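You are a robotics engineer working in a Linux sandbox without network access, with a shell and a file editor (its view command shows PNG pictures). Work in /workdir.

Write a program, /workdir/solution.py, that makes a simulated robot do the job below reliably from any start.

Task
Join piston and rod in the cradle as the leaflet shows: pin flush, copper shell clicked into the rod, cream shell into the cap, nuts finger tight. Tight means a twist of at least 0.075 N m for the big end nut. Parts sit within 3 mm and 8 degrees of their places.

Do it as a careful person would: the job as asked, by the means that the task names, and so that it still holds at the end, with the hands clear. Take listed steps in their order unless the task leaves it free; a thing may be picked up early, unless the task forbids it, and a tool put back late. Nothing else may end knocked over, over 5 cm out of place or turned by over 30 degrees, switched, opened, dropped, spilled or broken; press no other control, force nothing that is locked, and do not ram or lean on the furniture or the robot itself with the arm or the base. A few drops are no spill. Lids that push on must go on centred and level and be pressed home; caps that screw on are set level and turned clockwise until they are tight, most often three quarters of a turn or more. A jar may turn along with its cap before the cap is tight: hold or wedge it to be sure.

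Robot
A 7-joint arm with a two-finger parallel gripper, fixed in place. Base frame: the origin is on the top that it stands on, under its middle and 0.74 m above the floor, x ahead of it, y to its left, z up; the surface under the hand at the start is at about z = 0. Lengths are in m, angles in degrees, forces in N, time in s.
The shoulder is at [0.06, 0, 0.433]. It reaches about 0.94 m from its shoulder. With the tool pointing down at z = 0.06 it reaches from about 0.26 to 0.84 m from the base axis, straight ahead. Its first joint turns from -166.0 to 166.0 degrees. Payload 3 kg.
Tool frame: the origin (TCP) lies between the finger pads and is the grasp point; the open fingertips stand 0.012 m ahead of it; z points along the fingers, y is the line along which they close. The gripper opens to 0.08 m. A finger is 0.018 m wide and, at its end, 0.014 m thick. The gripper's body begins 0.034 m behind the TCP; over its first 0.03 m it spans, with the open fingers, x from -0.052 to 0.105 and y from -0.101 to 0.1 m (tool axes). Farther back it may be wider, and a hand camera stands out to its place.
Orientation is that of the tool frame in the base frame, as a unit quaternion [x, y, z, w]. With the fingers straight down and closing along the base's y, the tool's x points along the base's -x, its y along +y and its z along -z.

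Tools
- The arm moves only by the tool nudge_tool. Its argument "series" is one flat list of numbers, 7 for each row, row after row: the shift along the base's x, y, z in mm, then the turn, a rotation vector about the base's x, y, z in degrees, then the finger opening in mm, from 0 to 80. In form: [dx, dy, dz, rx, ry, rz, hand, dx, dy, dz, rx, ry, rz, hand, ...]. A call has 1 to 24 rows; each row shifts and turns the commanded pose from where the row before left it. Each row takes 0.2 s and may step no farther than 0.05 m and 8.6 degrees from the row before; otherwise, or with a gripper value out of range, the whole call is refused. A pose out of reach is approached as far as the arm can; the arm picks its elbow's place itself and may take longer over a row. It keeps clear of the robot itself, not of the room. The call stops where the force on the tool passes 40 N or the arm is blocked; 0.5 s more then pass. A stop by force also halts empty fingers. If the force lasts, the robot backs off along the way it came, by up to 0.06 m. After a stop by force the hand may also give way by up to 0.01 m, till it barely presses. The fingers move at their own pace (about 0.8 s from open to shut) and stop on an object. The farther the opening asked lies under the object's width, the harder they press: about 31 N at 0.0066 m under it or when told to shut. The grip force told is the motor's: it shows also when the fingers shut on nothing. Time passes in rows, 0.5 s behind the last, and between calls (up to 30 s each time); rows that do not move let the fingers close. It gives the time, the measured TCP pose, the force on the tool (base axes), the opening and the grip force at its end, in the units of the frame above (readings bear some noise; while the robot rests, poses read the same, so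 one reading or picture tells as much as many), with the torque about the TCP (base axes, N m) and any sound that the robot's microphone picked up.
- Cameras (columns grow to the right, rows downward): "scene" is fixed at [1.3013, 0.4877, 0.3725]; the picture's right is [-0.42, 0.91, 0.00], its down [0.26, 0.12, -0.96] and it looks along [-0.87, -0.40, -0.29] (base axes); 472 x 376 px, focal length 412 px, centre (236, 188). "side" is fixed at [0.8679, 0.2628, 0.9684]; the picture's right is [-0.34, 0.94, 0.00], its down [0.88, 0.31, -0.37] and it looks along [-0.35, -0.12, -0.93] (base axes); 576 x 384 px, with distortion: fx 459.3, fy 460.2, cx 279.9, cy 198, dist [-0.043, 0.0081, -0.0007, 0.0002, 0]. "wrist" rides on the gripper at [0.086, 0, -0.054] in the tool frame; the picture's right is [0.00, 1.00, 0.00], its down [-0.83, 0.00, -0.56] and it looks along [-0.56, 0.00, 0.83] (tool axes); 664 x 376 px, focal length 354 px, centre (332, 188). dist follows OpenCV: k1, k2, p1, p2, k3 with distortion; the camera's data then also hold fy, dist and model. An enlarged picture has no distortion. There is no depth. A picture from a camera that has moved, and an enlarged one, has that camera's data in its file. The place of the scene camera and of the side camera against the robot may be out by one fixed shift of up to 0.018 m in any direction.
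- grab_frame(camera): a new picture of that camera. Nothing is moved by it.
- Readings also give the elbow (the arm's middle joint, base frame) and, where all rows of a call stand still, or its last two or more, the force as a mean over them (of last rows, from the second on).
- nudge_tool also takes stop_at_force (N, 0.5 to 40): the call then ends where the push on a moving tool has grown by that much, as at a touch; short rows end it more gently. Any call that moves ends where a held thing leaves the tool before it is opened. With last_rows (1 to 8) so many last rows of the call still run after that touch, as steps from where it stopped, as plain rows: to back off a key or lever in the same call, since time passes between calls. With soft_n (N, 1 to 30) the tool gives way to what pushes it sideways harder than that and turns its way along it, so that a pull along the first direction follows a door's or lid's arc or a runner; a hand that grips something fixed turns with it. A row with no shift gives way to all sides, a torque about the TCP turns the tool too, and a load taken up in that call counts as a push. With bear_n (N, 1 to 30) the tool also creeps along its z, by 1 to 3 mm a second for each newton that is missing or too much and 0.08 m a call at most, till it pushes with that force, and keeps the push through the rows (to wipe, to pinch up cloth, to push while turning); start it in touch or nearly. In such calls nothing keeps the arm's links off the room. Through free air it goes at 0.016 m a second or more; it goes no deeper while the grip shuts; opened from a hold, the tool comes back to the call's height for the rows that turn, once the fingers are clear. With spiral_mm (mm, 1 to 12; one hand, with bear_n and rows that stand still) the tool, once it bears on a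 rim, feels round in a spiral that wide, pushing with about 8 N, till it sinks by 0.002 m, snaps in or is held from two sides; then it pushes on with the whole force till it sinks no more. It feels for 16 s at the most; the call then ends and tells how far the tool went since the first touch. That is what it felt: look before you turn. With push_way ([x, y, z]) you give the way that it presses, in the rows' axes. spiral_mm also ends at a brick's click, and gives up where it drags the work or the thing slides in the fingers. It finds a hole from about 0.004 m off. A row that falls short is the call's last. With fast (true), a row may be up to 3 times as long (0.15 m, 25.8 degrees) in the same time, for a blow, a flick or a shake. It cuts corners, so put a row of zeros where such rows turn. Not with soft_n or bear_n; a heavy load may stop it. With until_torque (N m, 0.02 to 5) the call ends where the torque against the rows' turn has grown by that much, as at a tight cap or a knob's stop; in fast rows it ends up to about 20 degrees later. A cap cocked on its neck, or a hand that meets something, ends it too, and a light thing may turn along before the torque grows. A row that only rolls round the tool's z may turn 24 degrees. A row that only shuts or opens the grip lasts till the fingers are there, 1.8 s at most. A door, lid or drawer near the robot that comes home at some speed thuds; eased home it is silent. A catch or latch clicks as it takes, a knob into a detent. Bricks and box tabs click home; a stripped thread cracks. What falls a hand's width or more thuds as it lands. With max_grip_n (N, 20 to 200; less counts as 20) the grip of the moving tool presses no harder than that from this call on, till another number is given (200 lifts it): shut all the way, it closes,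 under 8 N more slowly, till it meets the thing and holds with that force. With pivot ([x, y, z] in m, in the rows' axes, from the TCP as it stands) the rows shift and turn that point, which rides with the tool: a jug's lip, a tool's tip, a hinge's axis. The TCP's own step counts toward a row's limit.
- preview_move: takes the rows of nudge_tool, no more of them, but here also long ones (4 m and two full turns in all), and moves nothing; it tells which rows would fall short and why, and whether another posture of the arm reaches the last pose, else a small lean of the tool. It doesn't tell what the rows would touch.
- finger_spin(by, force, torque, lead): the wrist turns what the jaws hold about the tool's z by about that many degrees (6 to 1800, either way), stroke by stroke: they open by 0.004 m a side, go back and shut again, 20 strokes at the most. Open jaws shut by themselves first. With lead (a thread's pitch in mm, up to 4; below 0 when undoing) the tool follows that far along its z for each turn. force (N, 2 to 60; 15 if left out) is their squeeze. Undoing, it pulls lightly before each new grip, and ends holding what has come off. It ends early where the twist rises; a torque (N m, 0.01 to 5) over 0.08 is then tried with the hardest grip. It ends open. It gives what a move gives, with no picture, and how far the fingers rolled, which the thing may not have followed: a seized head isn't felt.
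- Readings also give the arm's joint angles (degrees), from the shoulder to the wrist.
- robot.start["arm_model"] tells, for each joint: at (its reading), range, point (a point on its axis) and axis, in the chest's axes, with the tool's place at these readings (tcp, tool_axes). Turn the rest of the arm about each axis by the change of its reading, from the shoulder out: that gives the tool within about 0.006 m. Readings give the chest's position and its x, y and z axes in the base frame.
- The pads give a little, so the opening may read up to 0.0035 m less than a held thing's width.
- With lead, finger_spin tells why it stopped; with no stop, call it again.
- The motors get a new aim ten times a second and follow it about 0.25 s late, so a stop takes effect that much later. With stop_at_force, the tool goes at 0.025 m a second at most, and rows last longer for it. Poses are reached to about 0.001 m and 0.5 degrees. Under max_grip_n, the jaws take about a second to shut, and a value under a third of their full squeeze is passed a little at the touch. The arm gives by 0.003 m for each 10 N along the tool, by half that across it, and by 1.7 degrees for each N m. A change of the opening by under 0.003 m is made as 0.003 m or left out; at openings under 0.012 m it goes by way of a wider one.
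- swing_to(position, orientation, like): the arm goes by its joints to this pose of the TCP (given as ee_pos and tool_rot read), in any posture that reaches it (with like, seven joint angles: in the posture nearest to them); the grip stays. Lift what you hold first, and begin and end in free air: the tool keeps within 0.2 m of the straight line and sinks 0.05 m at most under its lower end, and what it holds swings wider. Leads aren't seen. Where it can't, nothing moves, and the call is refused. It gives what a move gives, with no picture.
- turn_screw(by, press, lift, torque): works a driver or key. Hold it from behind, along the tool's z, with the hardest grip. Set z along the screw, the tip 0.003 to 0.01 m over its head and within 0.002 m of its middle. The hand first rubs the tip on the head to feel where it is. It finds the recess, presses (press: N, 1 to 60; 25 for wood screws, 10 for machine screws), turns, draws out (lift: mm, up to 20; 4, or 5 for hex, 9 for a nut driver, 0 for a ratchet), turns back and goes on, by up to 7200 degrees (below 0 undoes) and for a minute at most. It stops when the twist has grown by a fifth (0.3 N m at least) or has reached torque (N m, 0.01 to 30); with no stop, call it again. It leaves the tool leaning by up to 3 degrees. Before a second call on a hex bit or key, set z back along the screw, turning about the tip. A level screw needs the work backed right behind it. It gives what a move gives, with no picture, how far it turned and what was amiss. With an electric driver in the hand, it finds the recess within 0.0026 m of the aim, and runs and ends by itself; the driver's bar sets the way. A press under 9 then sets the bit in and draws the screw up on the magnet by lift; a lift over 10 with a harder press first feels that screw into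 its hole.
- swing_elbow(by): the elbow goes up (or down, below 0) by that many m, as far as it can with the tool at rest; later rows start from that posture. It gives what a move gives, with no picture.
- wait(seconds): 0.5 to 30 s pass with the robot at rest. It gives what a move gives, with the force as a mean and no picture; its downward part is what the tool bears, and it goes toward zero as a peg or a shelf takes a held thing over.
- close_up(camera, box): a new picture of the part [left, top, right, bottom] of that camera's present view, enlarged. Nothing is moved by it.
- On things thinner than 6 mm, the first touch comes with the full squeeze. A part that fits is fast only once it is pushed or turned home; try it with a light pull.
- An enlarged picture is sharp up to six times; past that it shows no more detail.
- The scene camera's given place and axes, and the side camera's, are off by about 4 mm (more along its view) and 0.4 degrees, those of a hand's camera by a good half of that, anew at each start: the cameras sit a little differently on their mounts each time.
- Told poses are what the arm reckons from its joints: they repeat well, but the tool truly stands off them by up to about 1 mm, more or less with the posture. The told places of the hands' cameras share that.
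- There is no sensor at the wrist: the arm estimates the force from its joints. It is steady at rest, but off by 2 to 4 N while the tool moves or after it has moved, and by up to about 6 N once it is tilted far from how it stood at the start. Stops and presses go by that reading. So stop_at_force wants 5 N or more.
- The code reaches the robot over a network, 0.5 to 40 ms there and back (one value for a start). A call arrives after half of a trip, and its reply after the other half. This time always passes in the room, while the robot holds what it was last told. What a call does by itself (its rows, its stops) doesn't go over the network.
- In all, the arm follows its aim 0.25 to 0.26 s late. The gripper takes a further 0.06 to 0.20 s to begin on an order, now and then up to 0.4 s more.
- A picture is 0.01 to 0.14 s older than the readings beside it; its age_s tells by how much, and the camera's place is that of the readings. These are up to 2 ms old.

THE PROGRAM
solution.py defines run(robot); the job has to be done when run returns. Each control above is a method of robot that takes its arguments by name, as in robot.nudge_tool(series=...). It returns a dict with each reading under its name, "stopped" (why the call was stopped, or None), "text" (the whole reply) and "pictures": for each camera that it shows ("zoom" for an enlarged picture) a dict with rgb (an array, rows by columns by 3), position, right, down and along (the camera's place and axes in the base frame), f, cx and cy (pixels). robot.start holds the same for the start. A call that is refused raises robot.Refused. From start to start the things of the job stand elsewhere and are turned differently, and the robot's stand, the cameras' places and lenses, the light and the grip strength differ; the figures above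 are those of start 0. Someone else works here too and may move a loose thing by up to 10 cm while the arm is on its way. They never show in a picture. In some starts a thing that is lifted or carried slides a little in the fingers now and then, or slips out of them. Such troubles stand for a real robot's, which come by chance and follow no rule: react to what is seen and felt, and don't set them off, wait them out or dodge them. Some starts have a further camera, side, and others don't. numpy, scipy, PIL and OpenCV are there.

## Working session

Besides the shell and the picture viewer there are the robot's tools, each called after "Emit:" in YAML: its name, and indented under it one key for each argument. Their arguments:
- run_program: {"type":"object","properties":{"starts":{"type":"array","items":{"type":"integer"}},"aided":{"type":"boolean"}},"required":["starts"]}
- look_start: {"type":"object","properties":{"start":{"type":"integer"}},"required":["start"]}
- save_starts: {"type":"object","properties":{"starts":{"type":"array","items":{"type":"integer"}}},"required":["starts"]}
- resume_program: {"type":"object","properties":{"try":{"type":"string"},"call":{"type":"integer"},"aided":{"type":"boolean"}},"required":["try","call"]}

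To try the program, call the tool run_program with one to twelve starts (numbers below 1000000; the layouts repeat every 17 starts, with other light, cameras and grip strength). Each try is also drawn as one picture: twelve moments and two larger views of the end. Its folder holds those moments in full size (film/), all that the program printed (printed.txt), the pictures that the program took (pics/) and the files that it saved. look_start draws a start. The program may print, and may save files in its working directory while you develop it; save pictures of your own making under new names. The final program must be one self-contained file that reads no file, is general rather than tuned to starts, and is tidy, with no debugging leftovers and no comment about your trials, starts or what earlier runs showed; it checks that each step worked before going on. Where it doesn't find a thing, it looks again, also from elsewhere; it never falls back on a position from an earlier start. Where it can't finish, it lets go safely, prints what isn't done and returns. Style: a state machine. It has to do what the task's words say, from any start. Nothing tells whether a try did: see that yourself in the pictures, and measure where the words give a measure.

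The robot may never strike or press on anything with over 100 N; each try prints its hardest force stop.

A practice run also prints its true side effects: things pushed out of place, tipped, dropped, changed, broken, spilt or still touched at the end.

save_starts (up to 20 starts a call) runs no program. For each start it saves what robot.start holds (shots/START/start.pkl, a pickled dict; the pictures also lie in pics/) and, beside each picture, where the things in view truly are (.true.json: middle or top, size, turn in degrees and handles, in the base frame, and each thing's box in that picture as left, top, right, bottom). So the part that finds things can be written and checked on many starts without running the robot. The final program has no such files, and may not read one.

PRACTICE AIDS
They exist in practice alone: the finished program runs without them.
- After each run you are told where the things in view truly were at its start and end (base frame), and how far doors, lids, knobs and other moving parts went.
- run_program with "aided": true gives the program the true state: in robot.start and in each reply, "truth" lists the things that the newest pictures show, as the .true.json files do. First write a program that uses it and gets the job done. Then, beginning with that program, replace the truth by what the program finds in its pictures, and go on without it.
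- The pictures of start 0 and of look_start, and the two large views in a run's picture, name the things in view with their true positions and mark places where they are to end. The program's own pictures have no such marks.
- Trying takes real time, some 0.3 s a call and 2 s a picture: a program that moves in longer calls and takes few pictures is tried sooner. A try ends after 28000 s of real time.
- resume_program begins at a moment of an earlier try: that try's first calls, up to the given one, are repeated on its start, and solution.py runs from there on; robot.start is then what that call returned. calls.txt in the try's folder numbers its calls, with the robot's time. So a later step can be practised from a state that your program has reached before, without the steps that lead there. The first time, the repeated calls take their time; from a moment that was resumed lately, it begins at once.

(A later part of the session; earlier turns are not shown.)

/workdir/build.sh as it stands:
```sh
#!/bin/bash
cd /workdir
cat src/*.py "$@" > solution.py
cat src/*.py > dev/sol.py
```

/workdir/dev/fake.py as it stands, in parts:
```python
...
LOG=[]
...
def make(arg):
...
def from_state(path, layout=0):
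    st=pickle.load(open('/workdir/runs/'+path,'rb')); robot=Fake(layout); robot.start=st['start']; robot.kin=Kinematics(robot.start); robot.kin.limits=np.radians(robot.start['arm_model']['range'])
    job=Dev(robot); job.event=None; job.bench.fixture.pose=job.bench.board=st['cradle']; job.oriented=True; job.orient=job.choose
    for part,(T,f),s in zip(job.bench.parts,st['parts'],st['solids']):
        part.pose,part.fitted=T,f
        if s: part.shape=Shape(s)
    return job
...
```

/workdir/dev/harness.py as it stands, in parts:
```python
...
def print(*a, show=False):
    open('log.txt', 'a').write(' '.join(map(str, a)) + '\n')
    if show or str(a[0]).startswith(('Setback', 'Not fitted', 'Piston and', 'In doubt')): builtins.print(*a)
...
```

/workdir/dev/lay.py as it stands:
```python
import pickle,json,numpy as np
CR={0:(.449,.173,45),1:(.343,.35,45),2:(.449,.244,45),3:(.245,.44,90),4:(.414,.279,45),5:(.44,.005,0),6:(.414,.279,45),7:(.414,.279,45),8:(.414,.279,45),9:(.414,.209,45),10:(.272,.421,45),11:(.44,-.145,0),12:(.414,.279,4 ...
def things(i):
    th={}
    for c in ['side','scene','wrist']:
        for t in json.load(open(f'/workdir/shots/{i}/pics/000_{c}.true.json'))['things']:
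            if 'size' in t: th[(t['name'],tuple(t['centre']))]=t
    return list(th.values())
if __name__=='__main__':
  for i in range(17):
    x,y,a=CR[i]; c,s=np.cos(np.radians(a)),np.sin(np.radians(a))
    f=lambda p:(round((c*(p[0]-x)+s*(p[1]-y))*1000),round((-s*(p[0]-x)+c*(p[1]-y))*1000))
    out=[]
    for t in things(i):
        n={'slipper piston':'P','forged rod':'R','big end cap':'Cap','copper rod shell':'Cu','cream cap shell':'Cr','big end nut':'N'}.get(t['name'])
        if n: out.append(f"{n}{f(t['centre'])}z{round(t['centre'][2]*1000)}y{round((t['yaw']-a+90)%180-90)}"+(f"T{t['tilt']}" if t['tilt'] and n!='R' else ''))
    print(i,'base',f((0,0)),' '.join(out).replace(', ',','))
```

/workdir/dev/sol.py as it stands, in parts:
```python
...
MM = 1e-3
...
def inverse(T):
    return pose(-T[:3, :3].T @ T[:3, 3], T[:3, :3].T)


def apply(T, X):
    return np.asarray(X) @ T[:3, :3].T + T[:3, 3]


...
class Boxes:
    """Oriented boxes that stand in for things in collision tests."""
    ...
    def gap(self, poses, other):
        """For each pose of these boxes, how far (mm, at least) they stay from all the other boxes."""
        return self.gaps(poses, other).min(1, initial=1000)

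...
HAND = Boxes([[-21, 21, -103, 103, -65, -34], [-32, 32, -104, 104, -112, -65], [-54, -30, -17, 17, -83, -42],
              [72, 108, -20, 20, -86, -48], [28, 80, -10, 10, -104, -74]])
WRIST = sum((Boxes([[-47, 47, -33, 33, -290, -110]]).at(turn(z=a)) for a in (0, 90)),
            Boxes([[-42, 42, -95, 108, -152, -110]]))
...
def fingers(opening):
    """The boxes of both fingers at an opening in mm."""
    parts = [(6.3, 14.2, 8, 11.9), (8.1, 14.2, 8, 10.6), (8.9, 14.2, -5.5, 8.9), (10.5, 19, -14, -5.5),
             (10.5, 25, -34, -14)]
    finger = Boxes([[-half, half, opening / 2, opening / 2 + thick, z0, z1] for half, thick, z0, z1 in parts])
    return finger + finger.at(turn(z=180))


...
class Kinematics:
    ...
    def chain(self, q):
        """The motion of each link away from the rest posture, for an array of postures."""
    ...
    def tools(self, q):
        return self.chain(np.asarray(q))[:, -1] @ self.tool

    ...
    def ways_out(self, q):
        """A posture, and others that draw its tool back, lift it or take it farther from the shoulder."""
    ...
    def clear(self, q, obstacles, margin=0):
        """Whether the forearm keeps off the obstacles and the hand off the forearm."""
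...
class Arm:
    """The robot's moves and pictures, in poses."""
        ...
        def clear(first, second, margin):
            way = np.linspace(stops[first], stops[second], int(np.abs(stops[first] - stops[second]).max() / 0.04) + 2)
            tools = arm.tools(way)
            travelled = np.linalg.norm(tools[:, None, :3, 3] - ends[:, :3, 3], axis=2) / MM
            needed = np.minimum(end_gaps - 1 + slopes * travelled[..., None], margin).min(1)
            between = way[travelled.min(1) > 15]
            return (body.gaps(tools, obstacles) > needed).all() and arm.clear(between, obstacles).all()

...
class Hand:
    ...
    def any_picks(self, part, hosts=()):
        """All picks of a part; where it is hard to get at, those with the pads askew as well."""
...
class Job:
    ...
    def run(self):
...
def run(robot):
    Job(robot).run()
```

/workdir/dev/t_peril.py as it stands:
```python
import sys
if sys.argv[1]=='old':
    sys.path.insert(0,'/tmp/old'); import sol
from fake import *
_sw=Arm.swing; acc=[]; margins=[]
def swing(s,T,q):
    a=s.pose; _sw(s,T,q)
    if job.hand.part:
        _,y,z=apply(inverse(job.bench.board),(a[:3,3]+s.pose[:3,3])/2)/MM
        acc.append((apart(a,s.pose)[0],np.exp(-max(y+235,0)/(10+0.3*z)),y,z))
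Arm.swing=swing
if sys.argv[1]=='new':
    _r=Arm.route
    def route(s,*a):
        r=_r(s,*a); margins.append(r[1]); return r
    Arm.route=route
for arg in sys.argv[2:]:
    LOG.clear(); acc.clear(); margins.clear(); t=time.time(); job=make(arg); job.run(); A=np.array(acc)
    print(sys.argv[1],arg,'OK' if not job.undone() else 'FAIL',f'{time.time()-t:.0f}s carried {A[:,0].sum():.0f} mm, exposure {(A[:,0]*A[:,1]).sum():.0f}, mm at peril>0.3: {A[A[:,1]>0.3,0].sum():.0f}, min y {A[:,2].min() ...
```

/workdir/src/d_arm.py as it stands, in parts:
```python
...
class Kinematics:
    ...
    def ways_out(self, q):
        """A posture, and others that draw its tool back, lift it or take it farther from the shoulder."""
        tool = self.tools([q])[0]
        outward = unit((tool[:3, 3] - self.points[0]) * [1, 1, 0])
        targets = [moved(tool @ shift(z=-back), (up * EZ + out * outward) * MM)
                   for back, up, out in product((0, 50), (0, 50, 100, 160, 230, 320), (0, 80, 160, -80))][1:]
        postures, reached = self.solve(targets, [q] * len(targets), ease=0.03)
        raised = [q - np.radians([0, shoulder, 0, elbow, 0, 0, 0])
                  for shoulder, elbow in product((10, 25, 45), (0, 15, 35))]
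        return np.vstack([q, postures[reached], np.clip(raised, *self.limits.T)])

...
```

```bash
cd /workdir/dev && cat > t_noway.py <<'E'
from fake import *
_t=Arm.travel
def travel(s,target,goal,obstacles,load=Boxes(),peril=None):
    try: return _t(s,target,goal,obstacles,load,peril)
    except Unreachable:
        body=HAND+WRIST+fingers(s.opening)+load
        ends=s.kinematics.tools([s.q,goal])
        print('NOWAY from',np.degrees(s.q).round(),'to',np.degrees(goal).round(),'loaded',peril is not None, 'ends',[ (apply(inverse(job.bench.board),T[:3,3])/MM).round() for T in ends], 'gaps',body.gap(ends,obstacles), 'n exits',len(s.kinematics.ways_out(s.q)),len(s.kinematics.ways_out(goal)), traceback.format_stack()[-3].split('\n')[0], LOG[-1:])
        pickle.dump((s.q,s.opening,target,goal,obstacles,load,job.bench.board),open('/tmp/noway.pkl','wb'))
        raise
Arm.travel=travel
for arg in sys.argv[1:]:
    LOG.clear(); job=make(arg); job.run(); print(arg,LOG)
E
(python3 t_noway.py 0 > /tmp/a.txt 2>&1 &) ; cat > t_groove.py <<'E'
from fake import *
job=from_state('040_start625/state_258.pkl',13)
b=job.bench
print(apply(inverse(b.board),b.pin.middle)/MM if b.pin.pose is not None else None, [ (p.name,p.fitted) for p in b.parts])
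picks=job.hand.any_picks(b.pin); print(len(picks), sorted((round(c,1),g.width) for g,(c,q) in picks.items())[:5])
job.run(); print(LOG)
E
python3 t_groove.py; sleep 20; cat /tmp/a.txt
```

```text
[182.74 151.7    8.16] [('piston', True), ('rod', True), ('cap', False), ('pin', False), ('copper shell', False), ('cream shell', False), ('first nut', False), ('second nut', False)]
3 [(np.float64(4.2), 54.0), (np.float64(4.7), 54.0), (np.float64(4.8), 54.0)]
['Lay:pin c7.5', 'Ins:pin c1.2', 'Lay:cop c2.9', 'Cli:cop c2.3', 'Lay:cre c3.3', 'Cli:cre c0.8', 'Lay:cap c3.4', 'Lay:cap c3.8 7s', 'Fit:cap c2.0', 'Run:fir c2.1', 'Lay:sec c2.6', 'Run:sec c2.1']
NOWAY from [  4.  22.  13. 161. -43.  17.  20.] to [  -3.   21.   18.  162.  -64.   20. -161.] loaded False ends [array([-142.,   63.,   87.]), array([-161.,   66.,   92.])] gaps [19.67 20.85] n exits 49 43   File "/workdir/dev/sol.py", line 1237, in look []
NOWAY from [   6.   23.   17.  159.  -65.   29. -169.] to [  17.   28.   -1.  135.   39.   36. -155.] loaded True ends [array([-161.,   69.,   83.]), array([ -0., -37., 107.])] gaps [21.52 22.3 ] n exits 39 57   File "/workdir/dev/sol.py", line 2144, in fetch ['Sea:pis c2.6 6s']
NOWAY from [  -0.    3.   33.  166.  -34.   34. -192.] to [  -3.   21.   18.  162.  -65.   20. -161.] loaded False ends [array([-143.,   80.,  161.]), array([-161.,   66.,   92.])] gaps [43.6  20.85] n exits 38 43   File "/workdir/dev/sol.py", line 1237, in look ['\n  !! Setback: the arm finds no way to its goal.']
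0 ['Sea:pis c2.6 6s', '\n  !! Setback: the arm finds no way to its goal.', 'Sea:pis c6.2 7s', 'Sta:rod c3.7', 'Ins:pin c3.4', 'Lay:cop c3.6', 'Cli:cop c2.1', 'Lay:cre c2.8', 'Cli:cre c0.8', 'Lay:cap c5.1 7s', 'Fit:cap c2.0', 'Lay:fir c3.6', 'Run:fir c2.1', 'Run:sec c2.1']
```

```bash
cd /workdir/dev && diff <(cat src_040/*.py) sol.py; cat > t_noway2.py <<'E'
from fake import *
_t=Arm.travel
class Stop(Exception): pass
def travel(s,target,goal,obstacles,load=Boxes(),peril=None):
    try: return _t(s,target,goal,obstacles,load,peril)
    except Unreachable:
        arm=s.kinematics
        body=HAND+WRIST+fingers(s.opening)+load
        print('NOWAY',np.degrees(s.q).round(),np.degrees(goal).round(), peril is not None)
        for nm,q0 in (('start',s.q),('goal',goal)):
            ex=arm.ways_out(q0); T0=arm.tools([q0])[0]
            links=arm.chain(np.array([q0])); hand=np.linalg.inv(links[:,4])@links[:,6]@arm.tool
            print(nm,'forearm gap',arm.forearm.gap(links[:,4],obstacles),'hand-forearm',HAND.gap(hand,arm.forearm),'body',body.gap(T0,obstacles))
            ok=0
            for q in ex[1:]:
                way=np.linspace(q0,q,12); tools=arm.tools(way); links=arm.chain(way); hand=np.linalg.inv(links[:,4])@links[:,6]@arm.tool
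                g=(body.gap(tools,obstacles).min(),arm.forearm.gap(links[:,4],obstacles).min(),HAND.gap(hand,arm.forearm).min())
                ok+=min(g)>0
                if nm=='start' and peril: print('  ',((tools[-1]-T0)[:3,3]/MM).round(),np.round(g,1))
            print('  free exits',ok,len(ex))
        if peril: raise Stop
        raise
Arm.travel=travel
job=make('0')
try: job.run()
except Stop: pass
E
python3 t_noway2.py
```

```text
259c259
< BOARD_TOP, PLATE_TOP, CUP_FLOOR = 12.0, 24.0, 45.8
---
> BOARD_TOP, PLATE_TOP, CUP_FLOOR, TABLE_FRONT = 12.0, 24.0, 45.8, -235.0
299c299
< TABLE = Boxes([[-600, 600, -235, 420, -100, 0]])
---
> TABLE = Boxes([[-600, 600, TABLE_FRONT, 420, -100, 0]])
730a731,740
>     def effort(self, ways, peril):
>         """What it costs to go through each series of postures, with a load's peril at the places that it passes."""
>         effort = np.linalg.norm(np.diff(ways, axis=1) * self.SWEEP, axis=2).sum(1)
>         if peril and len(ways):
>             q = np.linspace(ways[:, :-1], ways[:, 1:], 4)
>             places = np.array([self.tools(some.reshape(-1, 7))[:, :3, 3] for some in q]).reshape(*q.shape[:3], 3)
>             stretches = np.linalg.norm(np.diff(places, axis=0), axis=3)
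>             effort += 12 * (stretches * peril((places[1:] + places[:-1]) / 2)).sum((0, 2))
>         return effort
> 
820c830
<         """Swing in short stages, which keeps the speed down: a part that slips is then not thrown."""
---
>         """Swing in short stages: that keeps the arm close to its way, and too slow to throw a part that slips."""
826,827c836,840
<     def route(self, goal, obstacles, load, rise):
<         """The postures along a short clear way to a goal posture: out, across at least rise m higher, and in again."""
---
>     def route(self, goal, obstacles, load, peril, rise):
>         """A clear way to a goal posture: out, across at least rise m higher, and in again.
> 
>         Returns the postures along it, and the room (mm) that it leaves.
>         """
848d860
<         lengths = np.linalg.norm((stops[:, None] - stops) * arm.SWEEP, axis=2)
852,855c864,867
<         ways.sort(key=lambda way: lengths[way[:-1], way[1:]].sum())
<         for margin, patience in (25, 40), (10, 40), (4, 300):
<             begun = (way for way in ways if clear(*way[:2], margin) and clear(*way[2:], margin))
<             for way in islice(begun, patience):
---
>         order = np.argsort(arm.effort(stops[np.array(ways, int).reshape(-1, 4)], peril), kind='stable')
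>         for margin in (25, 12, 5):
>             begun = (ways[k] for k in order if clear(*ways[k][:2], margin) and clear(*ways[k][2:], margin))
>             for way in islice(begun, 300):
857c869
<                     return [q for a, b in zip(way, way[1:]) for q in leg(stops[a], stops[b])][:-1]
---
>                     return [q for a, b in zip(way, way[1:]) for q in leg(stops[a], stops[b])][:-1], margin
860c872
<     def travel(self, target, goal, obstacles, load=Boxes()):
---
>     def travel(self, target, goal, obstacles, load=Boxes(), peril=None):
862d873
<         move = self.ease if len(load.frames) else self.swing
865c876,878
<                 for q in self.route(goal, obstacles, load, rise):
---
>                 postures, margin = self.route(goal, obstacles, load, peril, rise)
>                 move = self.ease if peril or margin < 20 else self.swing
>                 for q in postures:
1006c1019,1020
<                         [grasp for x in (0, -22, 22) for grasp in fan(shift(x=x), 16, [6, 7.5], abs(x) / 22)])
---
>                         [grasp for x in (0, -22, 22) for grasp in fan(shift(x=x), 16, [6, 7.5], abs(x) / 22)]
>                         + fan(ALONG_BORE, PIN_LENGTH, [7.5, 10, 12], 1))
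1066a1081,1085
>     def peril(self, points):
>         """How likely a part that fell from some points would be to go over the table's front edge."""
>         _, y, z = np.moveaxis(apply(inverse(self.board), points) / MM, -1, 0)
>         return np.exp(-np.maximum(y - TABLE_FRONT, 0) / (10 + 0.3 * np.abs(z)))
> 
1491c1510
<         load = self.part.shape.boxes.at(self.hold)
---
>         bench, load = self.bench, self.part.shape.boxes.at(self.hold)
1493c1512
<             self.arm.travel(place @ inverse(self.hold), posture, self.bench.obstacles(self.part), load)
---
>             self.arm.travel(place @ inverse(self.hold), posture, bench.obstacles(self.part), load, bench.peril)
NOWAY [  4.  22.  13. 161. -43.  17.  20.] [  -3.   21.   18.  162.  -64.   20. -161.] False
start forearm gap [32.1] hand-forearm [44.55] body [19.67]
  free exits 34 49
goal forearm gap [36.43] hand-forearm [43.7] body [20.85]
  free exits 0 43
NOWAY [   6.   23.   17.  159.  -65.   29. -169.] [  17.   28.   -1.  135.   39.   36. -155.] True
start forearm gap [43.12] hand-forearm [46.41] body [21.52]
   [72. 35.  0.] [-14.1  43.1  46.4]
   [144.  69.   0.] [-37.8  43.1  42.7]
   [-72. -35.   0.] [ 2.2 -7.  37.8]
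   [ 0.  0. 50.] [21.5 -2.7 46.4]
   [72. 35. 50.] [-3.4 43.1 43.5]
   [144.  69.  50.] [-18.   43.1  32.4]
   [ -0.  -0. 100.] [ 21.5 -14.   30.9]
   [ 72.  35. 100.] [ 4.2 17.5 25.8]
   [144.  69. 100.] [-11.6  43.1  23. ]
   [  0.   0. 160.] [ 20.5 -22.7  23.7]
   [ -0.  -0. 230.] [  8.4 -16.9  26.5]
   [ 72.  35. 230.] [-10.7  10.7  23.6]
   [  0.   0. 320.] [ 1.7 -1.1 29.4]
   [ 72.  35. 320.] [-11.2  23.7  27.5]
   [ 5. 20. 46.] [20.2  6.  46.4]
   [77. 54. 46.] [-3.1 43.1 44.1]
   [149.  89.  46.] [-28.3  43.1  32.4]
   [ 5. 20. 96.] [21.5 -5.5 32. ]
   [77. 54. 96.] [ 5.  25.  27.8]
   [149.  89.  96.] [-13.4  43.1  23.5]
   [  5.  20. 146.] [ 21.5 -12.6  22.5]
   [ 77.  54. 146.] [-1.7 15.4 21.8]
   [149.  89. 146.] [-10.3  43.1  23. ]
   [  5.  20. 206.] [  8.4 -13.3  25.3]
   [  5.  20. 276.] [-2.  -4.5 29.1]
   [ 77.  54. 276.] [-13.7  17.6  26.1]
   [-68. -15. 276.] [ 14.6 -20.4  28.6]
   [  5.  20. 366.] [-7.2 10.7 30.5]
   [ 77.  54. 366.] [-18.   30.9  29.6]
   [57.  6. 46.] [ 1.8 43.1 46.4]
   [195.  58. 107.] [-18.3  43.1  46.4]
   [350. 111. 242.] [-10.7  43.1  46.4]
   [125.  12. 133.] [-4.5 25.8 46.4]
   [243.  62. 228.] [-16.3  43.1  46.4]
   [358. 111. 400.] [-20.6  42.6  46.4]
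   [177.  18. 270.] [-7.3 13.3 46.4]
   [255.  63. 401.] [-11.7  43.1  46.4]
   [304. 106. 604.] [-4.7 43.1 46.4]
  free exits 4 39
goal forearm gap [66.91] hand-forearm [30.15] body [22.3]
  free exits 56 57
```

```bash
cd /workdir && sed -i 's/for margin in (25, 12, 5):/for margin in (25, 12, 4):/; s/(0, 50, 100, 160, 230, 320), (0, 80, 160, -80))\]\[1:\]/(0, 50, 100, 160, 230, 320), (0, 45, 90, 160, -80))][1:]/' src/d_arm.py && grep -n "0, 45, 90" src/d_arm.py && awk 'length>120' src/*.py; ./build.sh && cd dev && (python3 t_peril.py new 0 1 2 3 4 5 6 7 8 > /tmp/a.txt 2>&1 &) ; cd /workdir/dev; timeout 570 python3 t_peril.py new 9 10 11 12 13 14 15 16 > /tmp/b.txt 2>&1; cat /tmp/a.txt /tmp/b.txt
```

```text
106:                   for back, up, out in product((0, 50), (0, 50, 100, 160, 230, 320), (0, 45, 90, 160, -80))][1:]
new 0 OK 75s carried 3427 mm, exposure 244, mm at peril>0.3: 60, min y -193 max z 294 {25: 100, 12: 2} []
new 1 OK 75s carried 3515 mm, exposure 142, mm at peril>0.3: 0, min y -183 max z 301 {25: 110} []
new 2 OK 54s carried 3028 mm, exposure 296, mm at peril>0.3: 241, min y -229 max z 290 {25: 86} []
new 3 OK 78s carried 5400 mm, exposure 442, mm at peril>0.3: 84, min y -191 max z 336 {25: 116} []
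new 4 OK 51s carried 3356 mm, exposure 314, mm at peril>0.3: 176, min y -215 max z 291 {25: 85, 12: 1} []
new 5 OK 63s carried 3774 mm, exposure 206, mm at peril>0.3: 81, min y -213 max z 306 {25: 89, 12: 5} []
new 6 OK 64s carried 3476 mm, exposure 279, mm at peril>0.3: 175, min y -214 max z 329 {25: 84, 12: 2} []
new 9 OK 60s carried 3210 mm, exposure 171, mm at peril>0.3: 0, min y -184 max z 287 {25: 102} []
new 10 OK 64s carried 3251 mm, exposure 141, mm at peril>0.3: 0, min y -185 max z 320 {25: 92} []
new 11 OK 52s carried 3087 mm, exposure 155, mm at peril>0.3: 0, min y -194 max z 289 {25: 85, 12: 1} []
new 12 OK 62s carried 3350 mm, exposure 358, mm at peril>0.3: 297, min y -215 max z 291 {25: 94} []
new 13 OK 72s carried 5041 mm, exposure 495, mm at peril>0.3: 347, min y -197 max z 336 {25: 110} []
new 14 OK 61s carried 3619 mm, exposure 189, mm at peril>0.3: 0, min y -194 max z 315 {25: 102} []
new 15 OK 59s carried 3459 mm, exposure 173, mm at peril>0.3: 0, min y -192 max z 310 {25: 90, 12: 2} []
new 16 OK 59s carried 3231 mm, exposure 117, mm at peril>0.3: 0, min y -152 max z 309 {25: 90, 12: 2, 4: 2} []
```

```bash
sleep 90; tail -2 /tmp/a.txt; pgrep -f t_peril; cd /workdir && ./build.sh dev/harness.py && df -h /workdir | tail -1
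```

```text
new 7 OK 56s carried 3986 mm, exposure 402, mm at peril>0.3: 255, min y -222 max z 300 {25: 86} []
new 8 OK 78s carried 4116 mm, exposure 316, mm at peril>0.3: 208, min y -215 max z 301 {25: 103, 12: 1} []
/dev/vda        252G  7.2G   74G   9% /
```

Emit:
run_program:
  starts: [714,716,718,720,721,724,727,730]

```text
start 714: the program ran to its end; ended at 1660 s after 962 calls; force stops 0; side effects: none; picture: runs/041_start714/film.png
truly, at the start (base frame, m): slipper piston middle [0.349, 0.077, 0.036], turned -10.0 degrees; forged rod middle [0.379, -0.038, 0.022], turned -53.0 degrees; bright piston pin middle [0.605, 0.343, 0.02], turned -41.0 degrees; big end cap middle [0.53, 0.027, 0.027], turned 96.0 degrees; copper rod shell middle [0.49, 0.364, 0.023], turned -9.0 degrees; cream cap shell middle [0.545, 0.276, 0.023], turned -100.0 degrees; big end nut middle [0.648, 0.087, 0.007], turned -86.0 degrees; big end nut middle [0.757, 0.367, 0.007], turned -45.0 degrees; piston cradle middle [0.449, 0.173, 0.089], turned 45.0 degrees; piston job board middle [0.463, 0.159, 0.012], turned 45.0 degrees
truly, at the end (base frame, m): slipper piston middle [0.45, 0.173, 0.069], turned 45.0 degrees; forged rod middle [0.444, 0.178, 0.132], turned -136.0 degrees; bright piston pin middle [0.449, 0.172, 0.071], turned 135.0 degrees; big end cap middle [0.438, 0.185, 0.19], turned -136.0 degrees; copper rod shell middle [0.441, 0.181, 0.164], turned 45.0 degrees; cream cap shell middle [0.439, 0.184, 0.186], turned 44.0 degrees; big end nut middle [0.458, 0.164, 0.205], turned -123.0 degrees; big end nut middle [0.417, 0.206, 0.198], turned 2.0 degrees; piston cradle middle [0.449, 0.173, 0.089], turned 45.0 degrees; piston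 job board middle [0.463, 0.159, 0.012], turned 45.0 degrees; piston leaflet middle [0.296, 0.468, 0.133], turned 43.0 degrees
Setback: the rod has slipped out of the fingers.
Setback: the rod has slipped out of the fingers.
Setback: the pin has slipped out of the fingers.
Setback: the cream shell is not where it seemed to be.
Piston and rod are joined.

start 716: the program ran to its end; ended at 1209 s after 643 calls; force stops 0; side effects: none; picture: runs/041_start716/film.png
truly, at the start (base frame, m): slipper piston middle [0.314, 0.18, 0.036], turned 161.0 degrees; forged rod middle [0.379, 0.033, 0.022], turned -54.0 degrees; bright piston pin middle [0.604, 0.414, 0.02], turned -42.0 degrees; big end cap middle [0.546, 0.16, 0.027], turned 88.0 degrees; copper rod shell middle [0.525, 0.401, 0.023], turned -59.0 degrees; cream cap shell middle [0.625, 0.208, 0.023], turned -143.0 degrees; big end nut middle [0.633, 0.543, 0.007], turned 97.0 degrees; big end nut middle [0.601, 0.311, 0.019], turned -44.0 degrees; piston cradle middle [0.449, 0.244, 0.089], turned 45.0 degrees; piston job board middle [0.463, 0.23, 0.012], turned 45.0 degrees
truly, at the end (base frame, m): slipper piston middle [0.449, 0.244, 0.069], turned -136.0 degrees; forged rod middle [0.444, 0.249, 0.132], turned -136.0 degrees; bright piston pin middle [0.449, 0.243, 0.071], turned 134.0 degrees; big end cap middle [0.438, 0.255, 0.19], turned -136.0 degrees; copper rod shell middle [0.441, 0.252, 0.164], turned 46.0 degrees; cream cap shell middle [0.439, 0.255, 0.186], turned 42.0 degrees; big end nut middle [0.458, 0.234, 0.205], turned 119.0 degrees; big end nut middle [0.417, 0.277, 0.198], turned -121.0 degrees; piston cradle middle [0.449, 0.244, 0.089],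 turned 45.0 degrees; piston job board middle [0.463, 0.23, 0.012], turned 45.0 degrees; piston leaflet middle [0.179, 0.432, 0.133], turned 38.0 degrees
Piston and rod are joined.

start 718: the program ran to its end; ended at 1327 s after 732 calls; force stops 0; side effects: none; picture: runs/041_start718/film.png
truly, at the start (base frame, m): slipper piston middle [0.262, 0.134, 0.036], turned 45.0 degrees; forged rod middle [0.344, 0.068, 0.022], turned -52.0 degrees; bright piston pin middle [0.569, 0.449, 0.02], turned -42.0 degrees; big end cap middle [0.445, 0.419, 0.027], turned -160.0 degrees; copper rod shell middle [0.591, 0.276, 0.023], turned -64.0 degrees; cream cap shell middle [0.465, 0.107, 0.023], turned 58.0 degrees; big end nut middle [0.57, 0.154, 0.007], turned 156.0 degrees; big end nut middle [0.515, 0.418, 0.019], turned -18.0 degrees; piston leaflet middle [0.227, 0.453, 0.133], turned 46.0 degrees; piston cradle middle [0.414, 0.279, 0.089], turned 45.0 degrees; piston job board middle [0.428, 0.265, 0.012], turned 45.0 degrees
truly, at the end (base frame, m): slipper piston middle [0.414, 0.279, 0.069], turned 44.0 degrees; forged rod middle [0.409, 0.284, 0.132], turned -136.0 degrees; bright piston pin middle [0.414, 0.279, 0.071], turned 134.0 degrees; big end cap middle [0.403, 0.29, 0.19], turned -136.0 degrees; copper rod shell middle [0.406, 0.287, 0.164], turned 45.0 degrees; cream cap shell middle [0.403, 0.29, 0.186], turned 45.0 degrees; big end nut middle [0.422, 0.27, 0.205], turned 118.0 degrees; big end nut middle [0.382, 0.312, 0.197], turned -61.0 degrees; piston cradle middle [0.414, 0.279, 0.089], turned 45.0 degrees; piston job board middle [0.428, 0.265, 0.012], turned 45.0 degrees; piston leaflet middle [0.227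, 0.453, 0.133], turned 46.0 degrees
Piston and rod are joined.

start 720: the program ran to its end; ended at 1286 s after 723 calls; force stops 0; side effects: none; picture: runs/041_start720/film.png
truly, at the start (base frame, m): slipper piston middle [0.562, 0.227, 0.036], turned -59.0 degrees; forged rod middle [0.344, 0.068, 0.022], turned -57.0 degrees; bright piston pin middle [0.569, 0.449, 0.02], turned -43.0 degrees; big end cap middle [0.285, 0.197, 0.027], turned -54.0 degrees; copper rod shell middle [0.688, 0.283, 0.011], turned 37.0 degrees; cream cap shell middle [0.731, 0.339, 0.011], turned 138.0 degrees; big end nut middle [0.545, 0.379, 0.019], turned 32.0 degrees; big end nut middle [0.495, 0.419, 0.019], turned 106.0 degrees; piston cradle middle [0.414, 0.279, 0.089], turned 45.0 degrees; piston job board middle [0.428, 0.265, 0.012], turned 45.0 degrees; piston leaflet middle [0.183, 0.431, 0.133], turned 42.0 degrees
truly, at the end (base frame, m): slipper piston middle [0.414, 0.279, 0.069], turned -137.0 degrees; forged rod middle [0.408, 0.284, 0.132], turned -137.0 degrees; bright piston pin middle [0.415, 0.28, 0.071], turned 133.0 degrees; big end cap middle [0.403, 0.289, 0.19], turned 43.0 degrees; copper rod shell middle [0.405, 0.287, 0.164], turned 43.0 degrees; cream cap shell middle [0.403, 0.288, 0.186], turned 44.0 degrees; big end nut middle [0.422, 0.269, 0.205], turned -64.0 degrees; big end nut middle [0.382, 0.312, 0.198], turned 53.0 degrees; piston cradle middle [0.414, 0.279, 0.089], turned 45.0 degrees; piston job board middle [0.428, 0.265, 0.012], turned 45.0 degrees; piston leaflet middle [0.183, 0.431, 0.133], turned 42.0 degrees
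Piston and rod are joined.

start 721: the program ran to its end; ended at 1261 s after 688 calls; force stops 0; side effects: none; picture: runs/041_start721/film.png
truly, at the start (base frame, m): slipper piston middle [0.273, 0.211, 0.036], turned -168.0 degrees; forged rod middle [0.344, 0.068, 0.022], turned -52.0 degrees; bright piston pin middle [0.569, 0.449, 0.02], turned -41.0 degrees; big end cap middle [0.496, 0.182, 0.027], turned 169.0 degrees; copper rod shell middle [0.506, 0.373, 0.023], turned 141.0 degrees; cream cap shell middle [0.443, 0.435, 0.023], turned 18.0 degrees; big end nut middle [0.755, 0.339, 0.007], turned 176.0 degrees; big end nut middle [0.523, 0.1, 0.007], turned 127.0 degrees; piston cradle middle [0.414, 0.279, 0.089], turned 45.0 degrees; piston job board middle [0.428, 0.265, 0.012], turned 45.0 degrees
truly, at the end (base frame, m): slipper piston middle [0.414, 0.279, 0.069], turned -136.0 degrees; forged rod middle [0.408, 0.284, 0.132], turned -136.0 degrees; bright piston pin middle [0.414, 0.278, 0.071], turned -46.0 degrees; big end cap middle [0.402, 0.289, 0.19], turned -136.0 degrees; copper rod shell middle [0.405, 0.287, 0.164], turned -137.0 degrees; cream cap shell middle [0.403, 0.289, 0.186], turned -135.0 degrees; big end nut middle [0.382, 0.312, 0.198], turned 121.0 degrees; big end nut middle [0.422, 0.269, 0.205], turned 118.0 degrees; piston cradle middle [0.414, 0.279, 0.089], turned 45.0 degrees; piston job board middle [0.428, 0.265, 0.012], turned 45.0 degrees; piston leaflet middle [0.241, 0.549, 0.133], turned 52.0 degrees
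Piston and rod are joined.

start 724: the program ran to its end; ended at 1576 s after 933 calls; force stops 0; side effects: none; picture: runs/041_start724/film.png
truly, at the start (base frame, m): slipper piston middle [0.12, 0.276, 0.036], turned 45.0 degrees; forged rod middle [0.203, 0.21, 0.022], turned -53.0 degrees; bright piston pin middle [0.428, 0.59, 0.02], turned -42.0 degrees; big end cap middle [0.339, 0.564, 0.027], turned 133.0 degrees; copper rod shell middle [0.606, 0.479, 0.011], turned 68.0 degrees; cream cap shell middle [0.42, 0.489, 0.023], turned -61.0 degrees; big end nut middle [0.444, 0.45, 0.019], turned 72.0 degrees; big end nut middle [0.393, 0.337, 0.019], turned 157.0 degrees; piston cradle middle [0.272, 0.421, 0.089], turned 45.0 degrees; piston job board middle [0.286, 0.407, 0.012], turned 45.0 degrees
truly, at the end (base frame, m): slipper piston middle [0.272, 0.42, 0.069], turned 44.0 degrees; forged rod middle [0.267, 0.425, 0.132], turned -136.0 degrees; bright piston pin middle [0.272, 0.42, 0.071], turned 134.0 degrees; big end cap middle [0.261, 0.431, 0.19], turned 43.0 degrees; copper rod shell middle [0.264, 0.428, 0.164], turned 44.0 degrees; cream cap shell middle [0.261, 0.431, 0.186], turned 44.0 degrees; big end nut middle [0.281, 0.411, 0.205], turned 59.0 degrees; big end nut middle [0.24, 0.453, 0.198], turned 60.0 degrees; piston cradle middle [0.272, 0.421, 0.089], turned 45.0 degrees; piston job board middle [0.286, 0.407, 0.012], turned 45.0 degrees; piston leaflet middle [0.016, 0.598, 0.133], turned 33.0 degrees
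Setback: the piston has slipped out of the fingers.
Setback: the cream shell has slipped out of the fingers.
Setback: the cap has slipped out of the fingers.
Piston and rod are joined.

start 727: the program ran to its end; ended at 1491 s after 862 calls; force stops 0; side effects: none; picture: runs/041_start727/film.png
truly, at the start (base frame, m): slipper piston middle [0.34, 0.23, 0.036], turned 90.0 degrees; forged rod middle [0.445, 0.241, 0.022], turned -12.0 degrees; bright piston pin middle [0.335, 0.67, 0.02], turned 3.0 degrees; big end cap middle [0.508, 0.571, 0.027], turned 15.0 degrees; copper rod shell middle [0.36, 0.33, 0.023], turned -92.0 degrees; cream cap shell middle [0.391, 0.575, 0.023], turned -4.0 degrees; big end nut middle [0.466, 0.361, 0.019], turned -14.0 degrees; big end nut middle [0.534, 0.47, 0.007], turned 176.0 degrees; piston cradle middle [0.345, 0.44, 0.089], turned 90.0 degrees; piston job board middle [0.365, 0.44, 0.012], turned 90.0 degrees; piston leaflet middle [0.087, 0.458, 0.133], turned 89.0 degrees
truly, at the end (base frame, m): slipper piston middle [0.346, 0.44, 0.069], turned 89.0 degrees; forged rod middle [0.338, 0.44, 0.132], turned 89.0 degrees; bright piston pin middle [0.346, 0.441, 0.071], turned -1.0 degrees; big end cap middle [0.33, 0.44, 0.19], turned 89.0 degrees; copper rod shell middle [0.334, 0.44, 0.164], turned 89.0 degrees; cream cap shell middle [0.33, 0.44, 0.186], turned 89.0 degrees; big end nut middle [0.3, 0.44, 0.197], turned -73.0 degrees; big end nut middle [0.358, 0.439, 0.205], turned 162.0 degrees; piston cradle middle [0.345, 0.44, 0.089], turned 90.0 degrees; piston job board middle [0.365, 0.44, 0.012], turned 90.0 degrees; piston leaflet middle [0.087, 0.458, 0.133],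 turned 89.0 degrees
Setback: the piston is not where it seemed to be.
Piston and rod are joined.

start 730: the program ran to its end; ended at 1825 s after 1166 calls; force stops 0; side effects: none; picture: runs/041_start730/film.png
truly, at the start (base frame, m): slipper piston middle [0.201, 0.211, 0.036], turned 67.0 degrees; forged rod middle [0.273, 0.068, 0.022], turned -57.0 degrees; bright piston pin middle [0.498, 0.449, 0.02], turned -42.0 degrees; big end cap middle [0.511, 0.243, 0.027], turned 36.0 degrees; copper rod shell middle [0.477, 0.209, 0.023], turned 13.0 degrees; cream cap shell middle [0.512, 0.331, 0.023], turned 85.0 degrees; big end nut middle [0.58, 0.545, 0.007], turned 18.0 degrees; big end nut middle [0.321, 0.407, 0.019], turned -71.0 degrees; piston cradle middle [0.343, 0.279, 0.089], turned 45.0 degrees; piston job board middle [0.357, 0.265, 0.012], turned 45.0 degrees
truly, at the end (base frame, m): slipper piston middle [0.343, 0.279, 0.069], turned 45.0 degrees; forged rod middle [0.338, 0.284, 0.132], turned -136.0 degrees; bright piston pin middle [0.343, 0.279, 0.071], turned 135.0 degrees; big end cap middle [0.332, 0.291, 0.19], turned 44.0 degrees; copper rod shell middle [0.335, 0.288, 0.164], turned 44.0 degrees; cream cap shell middle [0.332, 0.29, 0.186], turned 45.0 degrees; big end nut middle [0.311, 0.312, 0.198], turned 62.0 degrees; big end nut middle [0.352, 0.27, 0.205], turned 178.0 degrees; piston cradle middle [0.343, 0.28, 0.089], turned 45.0 degrees; piston job board middle [0.357, 0.265, 0.012], turned 45.0 degrees; piston leaflet middle [0.156, 0.555, 0.133], turned 51.0 degrees
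Setback: the cap is not where it seemed to be.
Setback: the first nut has slipped out of the fingers.
Setback: the first nut has slipped out of the fingers.
Setback: the first nut has slipped out of the fingers.
Piston and rod are joined.
```

```bash
cd /workdir && cat dev/sum.py && cd dev && python3 sum.py 041 | cut -c1-260 | head -90
```

```text
"""sum.py RUN: compact summary of the dev logs"""
import sys,glob,re
for d in sorted(glob.glob(f'/workdir/runs/{sys.argv[1]}_*'),key=lambda d:int(d.split('start')[-1])):
    s=int(d.split('start')[-1]); out=[]
    for l in open(d+'/log.txt'):
        if l.startswith('plan'):
            w=l.split(); out.append(w[1][:3]+':'+w[2][:3]+('~' if 'skew (0, 0, 0)' not in l else ''))
        elif l.startswith(('Setback','In doubt','Not fit')): out.append('['+l.strip().replace('Setback: the ','')[:60]+']')
        elif l.startswith('enter') and '(0, 0)' not in l: out.append('retry'+l.split('(')[1].strip())
        elif l.startswith('Piston and'): out.append('DONE')
        elif 'measure failed' in l: out.append('?')
    print(s,f'L{s%17}',' '.join(out))
714 L0 ? Sea:pis Sta:rod [rod has slipped out of the fingers.] Sta:rod [rod has slipped out of the fingers.] Sta:rod Ins:pin [pin has slipped out of the fingers.] Ins:pin Lay:cop Cli:cop ? [cream shell is not where it seemed to be.] Lay:cre Cli:cre Lay:cap Fit
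716 L2 Sea:pis Sta:rod Ins:pin Cli:cop Cli:cre Lay:cap Fit:cap Run:fir Lay:sec Run:sec DONE
718 L4 ? ? Sea:pis Sta:rod Ins:pin Cli:cop Lay:cap Cli:cre Lay:cap Fit:cap Run:fir Run:sec DONE
720 L6 Sea:pis Sta:rod Ins:pin Cli:cop Lay:cre Cli:cre Lay:cap Fit:cap Run:fir Run:sec DONE
721 L7 Sea:pis Sta:rod Ins:pin Lay:cop Cli:cop Cli:cre Lay:cap Fit:cap Run:fir Run:sec DONE
724 L10 Lay:pis Sea:pis [piston has slipped out of the fingers.] Sea:pis Sta:rod Lay:pin Ins:pin Cli:cop Cli:cre [cream shell has slipped out of the fingers.] Lay:cre Cli:cre Lay:cap [cap has slipped out of the fingers.] Lay:cap Fit:cap Run:fir Run:sec DONE
727 L13 ? [piston is not where it seemed to be.] Sea:pis Sta:rod Ins:pin Lay:cop Cli:cop Lay:cre Cli:cre Lay:cap Lay:cap Fit:cap Run:fir Lay:sec Run:sec DONE
730 L16 Sea:pis Sta:rod Ins:pin Lay:cop Cli:cop ? [cap is not where it seemed to be.] Lay:cre Cli:cre Lay:cap Fit:cap Run:fir [first nut has slipped out of the fingers.] ? ? Lay:fir Run:fir [first nut has slipped out of the fingers.] Lay:fir [first nut has sli
```

View /workdir/runs/041_start720/film.png

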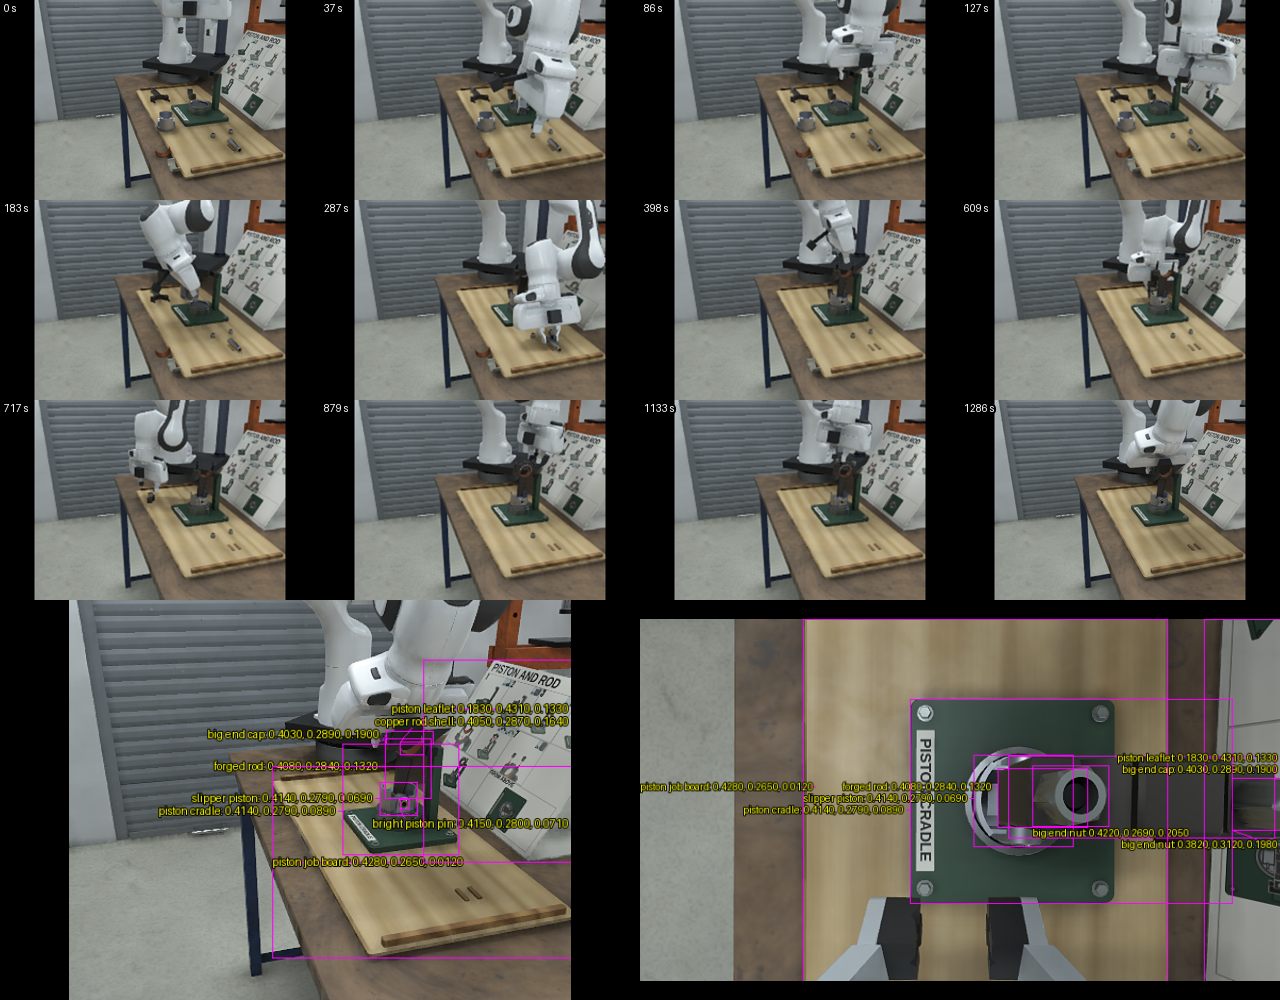

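```bash
cd /workdir/runs && ls 041_start720 | grep -v -E '^(ov_|state_)'; for d in 039_* 040_* 041_*; do echo -n "$d: "; grep -h "inspect pin" $d/log.txt | sed 's/inspect pin \[ *//' | awk '{printf "%s ", $1}'; echo; done; tail -3 041_start720/calls.txt | cut -c1-300
```

```text
calls.txt
film
film.png
log.txt
pics
printed.txt
solution.py
039_start320: -0.53 -0.14 
039_start408: -0.26 -0.33 
039_start513: -0.37 -0.52 
039_start616: -0.53 
039_start619: -0.88 -0.36 
039_start624: -0.43 0. 
039_start625: -0.58 -0.08 
039_start627: -0.44 -0.43 
040_start408: -0.16 0.01 
040_start616: -0.45 
040_start625: 
040_start715: -0.63 0.16 
040_start717: -0.41 -0.17 
040_start719: -0.44 -0.22 
040_start722: -0.52 -0.09 
040_start723: -0.47 -0.27 
041_start714: -0.28 -0.7 
041_start716: -0.7 -0.48 
041_start718: -0.64 -0.11 
041_start720: -0.36 1.23 
041_start721: -0.53 -0.51 
041_start724: -0.49 -0.6 
041_start727: 0.51 0.8 
041_start730: -0.52 -0.2 
721 1281.9 s swing_to
722 1284.1 s swing_to
723 1285.8 s swing_to
```

```bash
cd /workdir/runs && for d in 041_*; do echo "$d: $(grep -E '^spin|^nut at|finger_spin|^plan RunNut' $d/log.txt | awk '/^plan/{printf "\n   "} /finger_spin/{t=($0 ~ /rose to the torque/)?"T":(($0 ~ /rose/)?"r":"-")} /^spin/{printf "%s%s ", $2, t} /^nut at/{gsub(/[\[\]]/," "); h=$5} END{}')"; done; grep -E '^spin|^nut at|finger_spin' 041_start720/log.txt | tail -9 | cut -c1-420
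```

```text
041_start714: 
   1080- 968- 40- 10- 40- 16- 40- 16- 40- 40T 
   1080- 853- 40- 40- 19- 40- 16- 40- 16- 40- 19- 40- 40- 40- 40T 
041_start716: 
   1080- 1080- 40- 15- 40T 40T 
   1080- 843- 165- 31- 40- 14- 40- 15- 40T 40T 
041_start718: 
   1080- 809- 32- 40- 18- 40- 19- 40- 19- 40- 17- 40- 20- 40T 40T 
   1080- 1080- 31- 40- 17- 40T 40T 
041_start720: 
   1080- 823- 488T 40T 38- 39T 
   1080- 1080- 40- 20- 40T 40T 
041_start721: 
   1080- 993- 9- 40- 20- 40- 20- 40- 20- 40- 40T 
   1080- 971- 20- 40- 19- 40- 20- 40- 20- 40T 40T 
041_start724: 
   1080- 1032- 39- 40- 20- 40- 24- 40T 40T 
   1080- 973- 37- 40- 17- 40- 18- 40- 19- 40T 40T 
041_start727: 
   1080- 1080- 40- 17- 40T 40T 
   1080- 835- 198- 40- 16- 40- 19- 40- 20- 40T 40T 
041_start730: 
   
   
   1080- 831- 40- 28- 40- 17- 40- 18- 40- 20- 40- 20- 40T 40T 
   1080- 1024- 35- 40- 17- 40- 20- 40T 40T 
 #692 finger_spin  {'by': 19.592989294609822, 'force': 20, 'lead': 1.25, 'torque': 0.15} [420.8 269.7 218.7] F [-0.6, 0.3, -1.7] T [0.19, 0.12, 0.01] o21.3/0.1   ['fingers rolled: 20.0', 'strokes: 1']
spin 20 [ 0.43 -0.02 13.95] 150 -47
nut at [ 0.68  0.61 -0.09] 91.2
 #695 finger_spin  {'by': 40.0, 'force': 20, 'lead': 1.25, 'torque': 0.15} [421.1 270.3 218.2] F [-0.6, -1.1, -1.2] T [0.21, -0.14, 0.01] o20.5/0.0  the twist at the wrist rose to the torque asked for ['fingers rolled: 11.0', 'strokes: 2', 'stopped: the twist at the wrist rose to the torque asked for']
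spin 40 [ 1.05  0.28 13.48] -167 -88
nut at [ 0.76  0.59 -0.05] 76.4
 #698 finger_spin  {'by': 40.0, 'force': 20, 'lead': 1.25, 'torque': 0.15} [421.6 270.  218.6] F [-0.5, -0.2, -1.8] T [0.1, -0.01, 0.05] o20.5/0.1  the twist at the wrist rose to the torque asked for ['fingers rolled: 2.0', 'strokes: 2', 'stopped: the twist at the wrist rose to the torque asked for']
spin 40 [ 1.22 -0.33 13.81] -168 -87
nut at [0.67 0.51 0.01] 74.5
```

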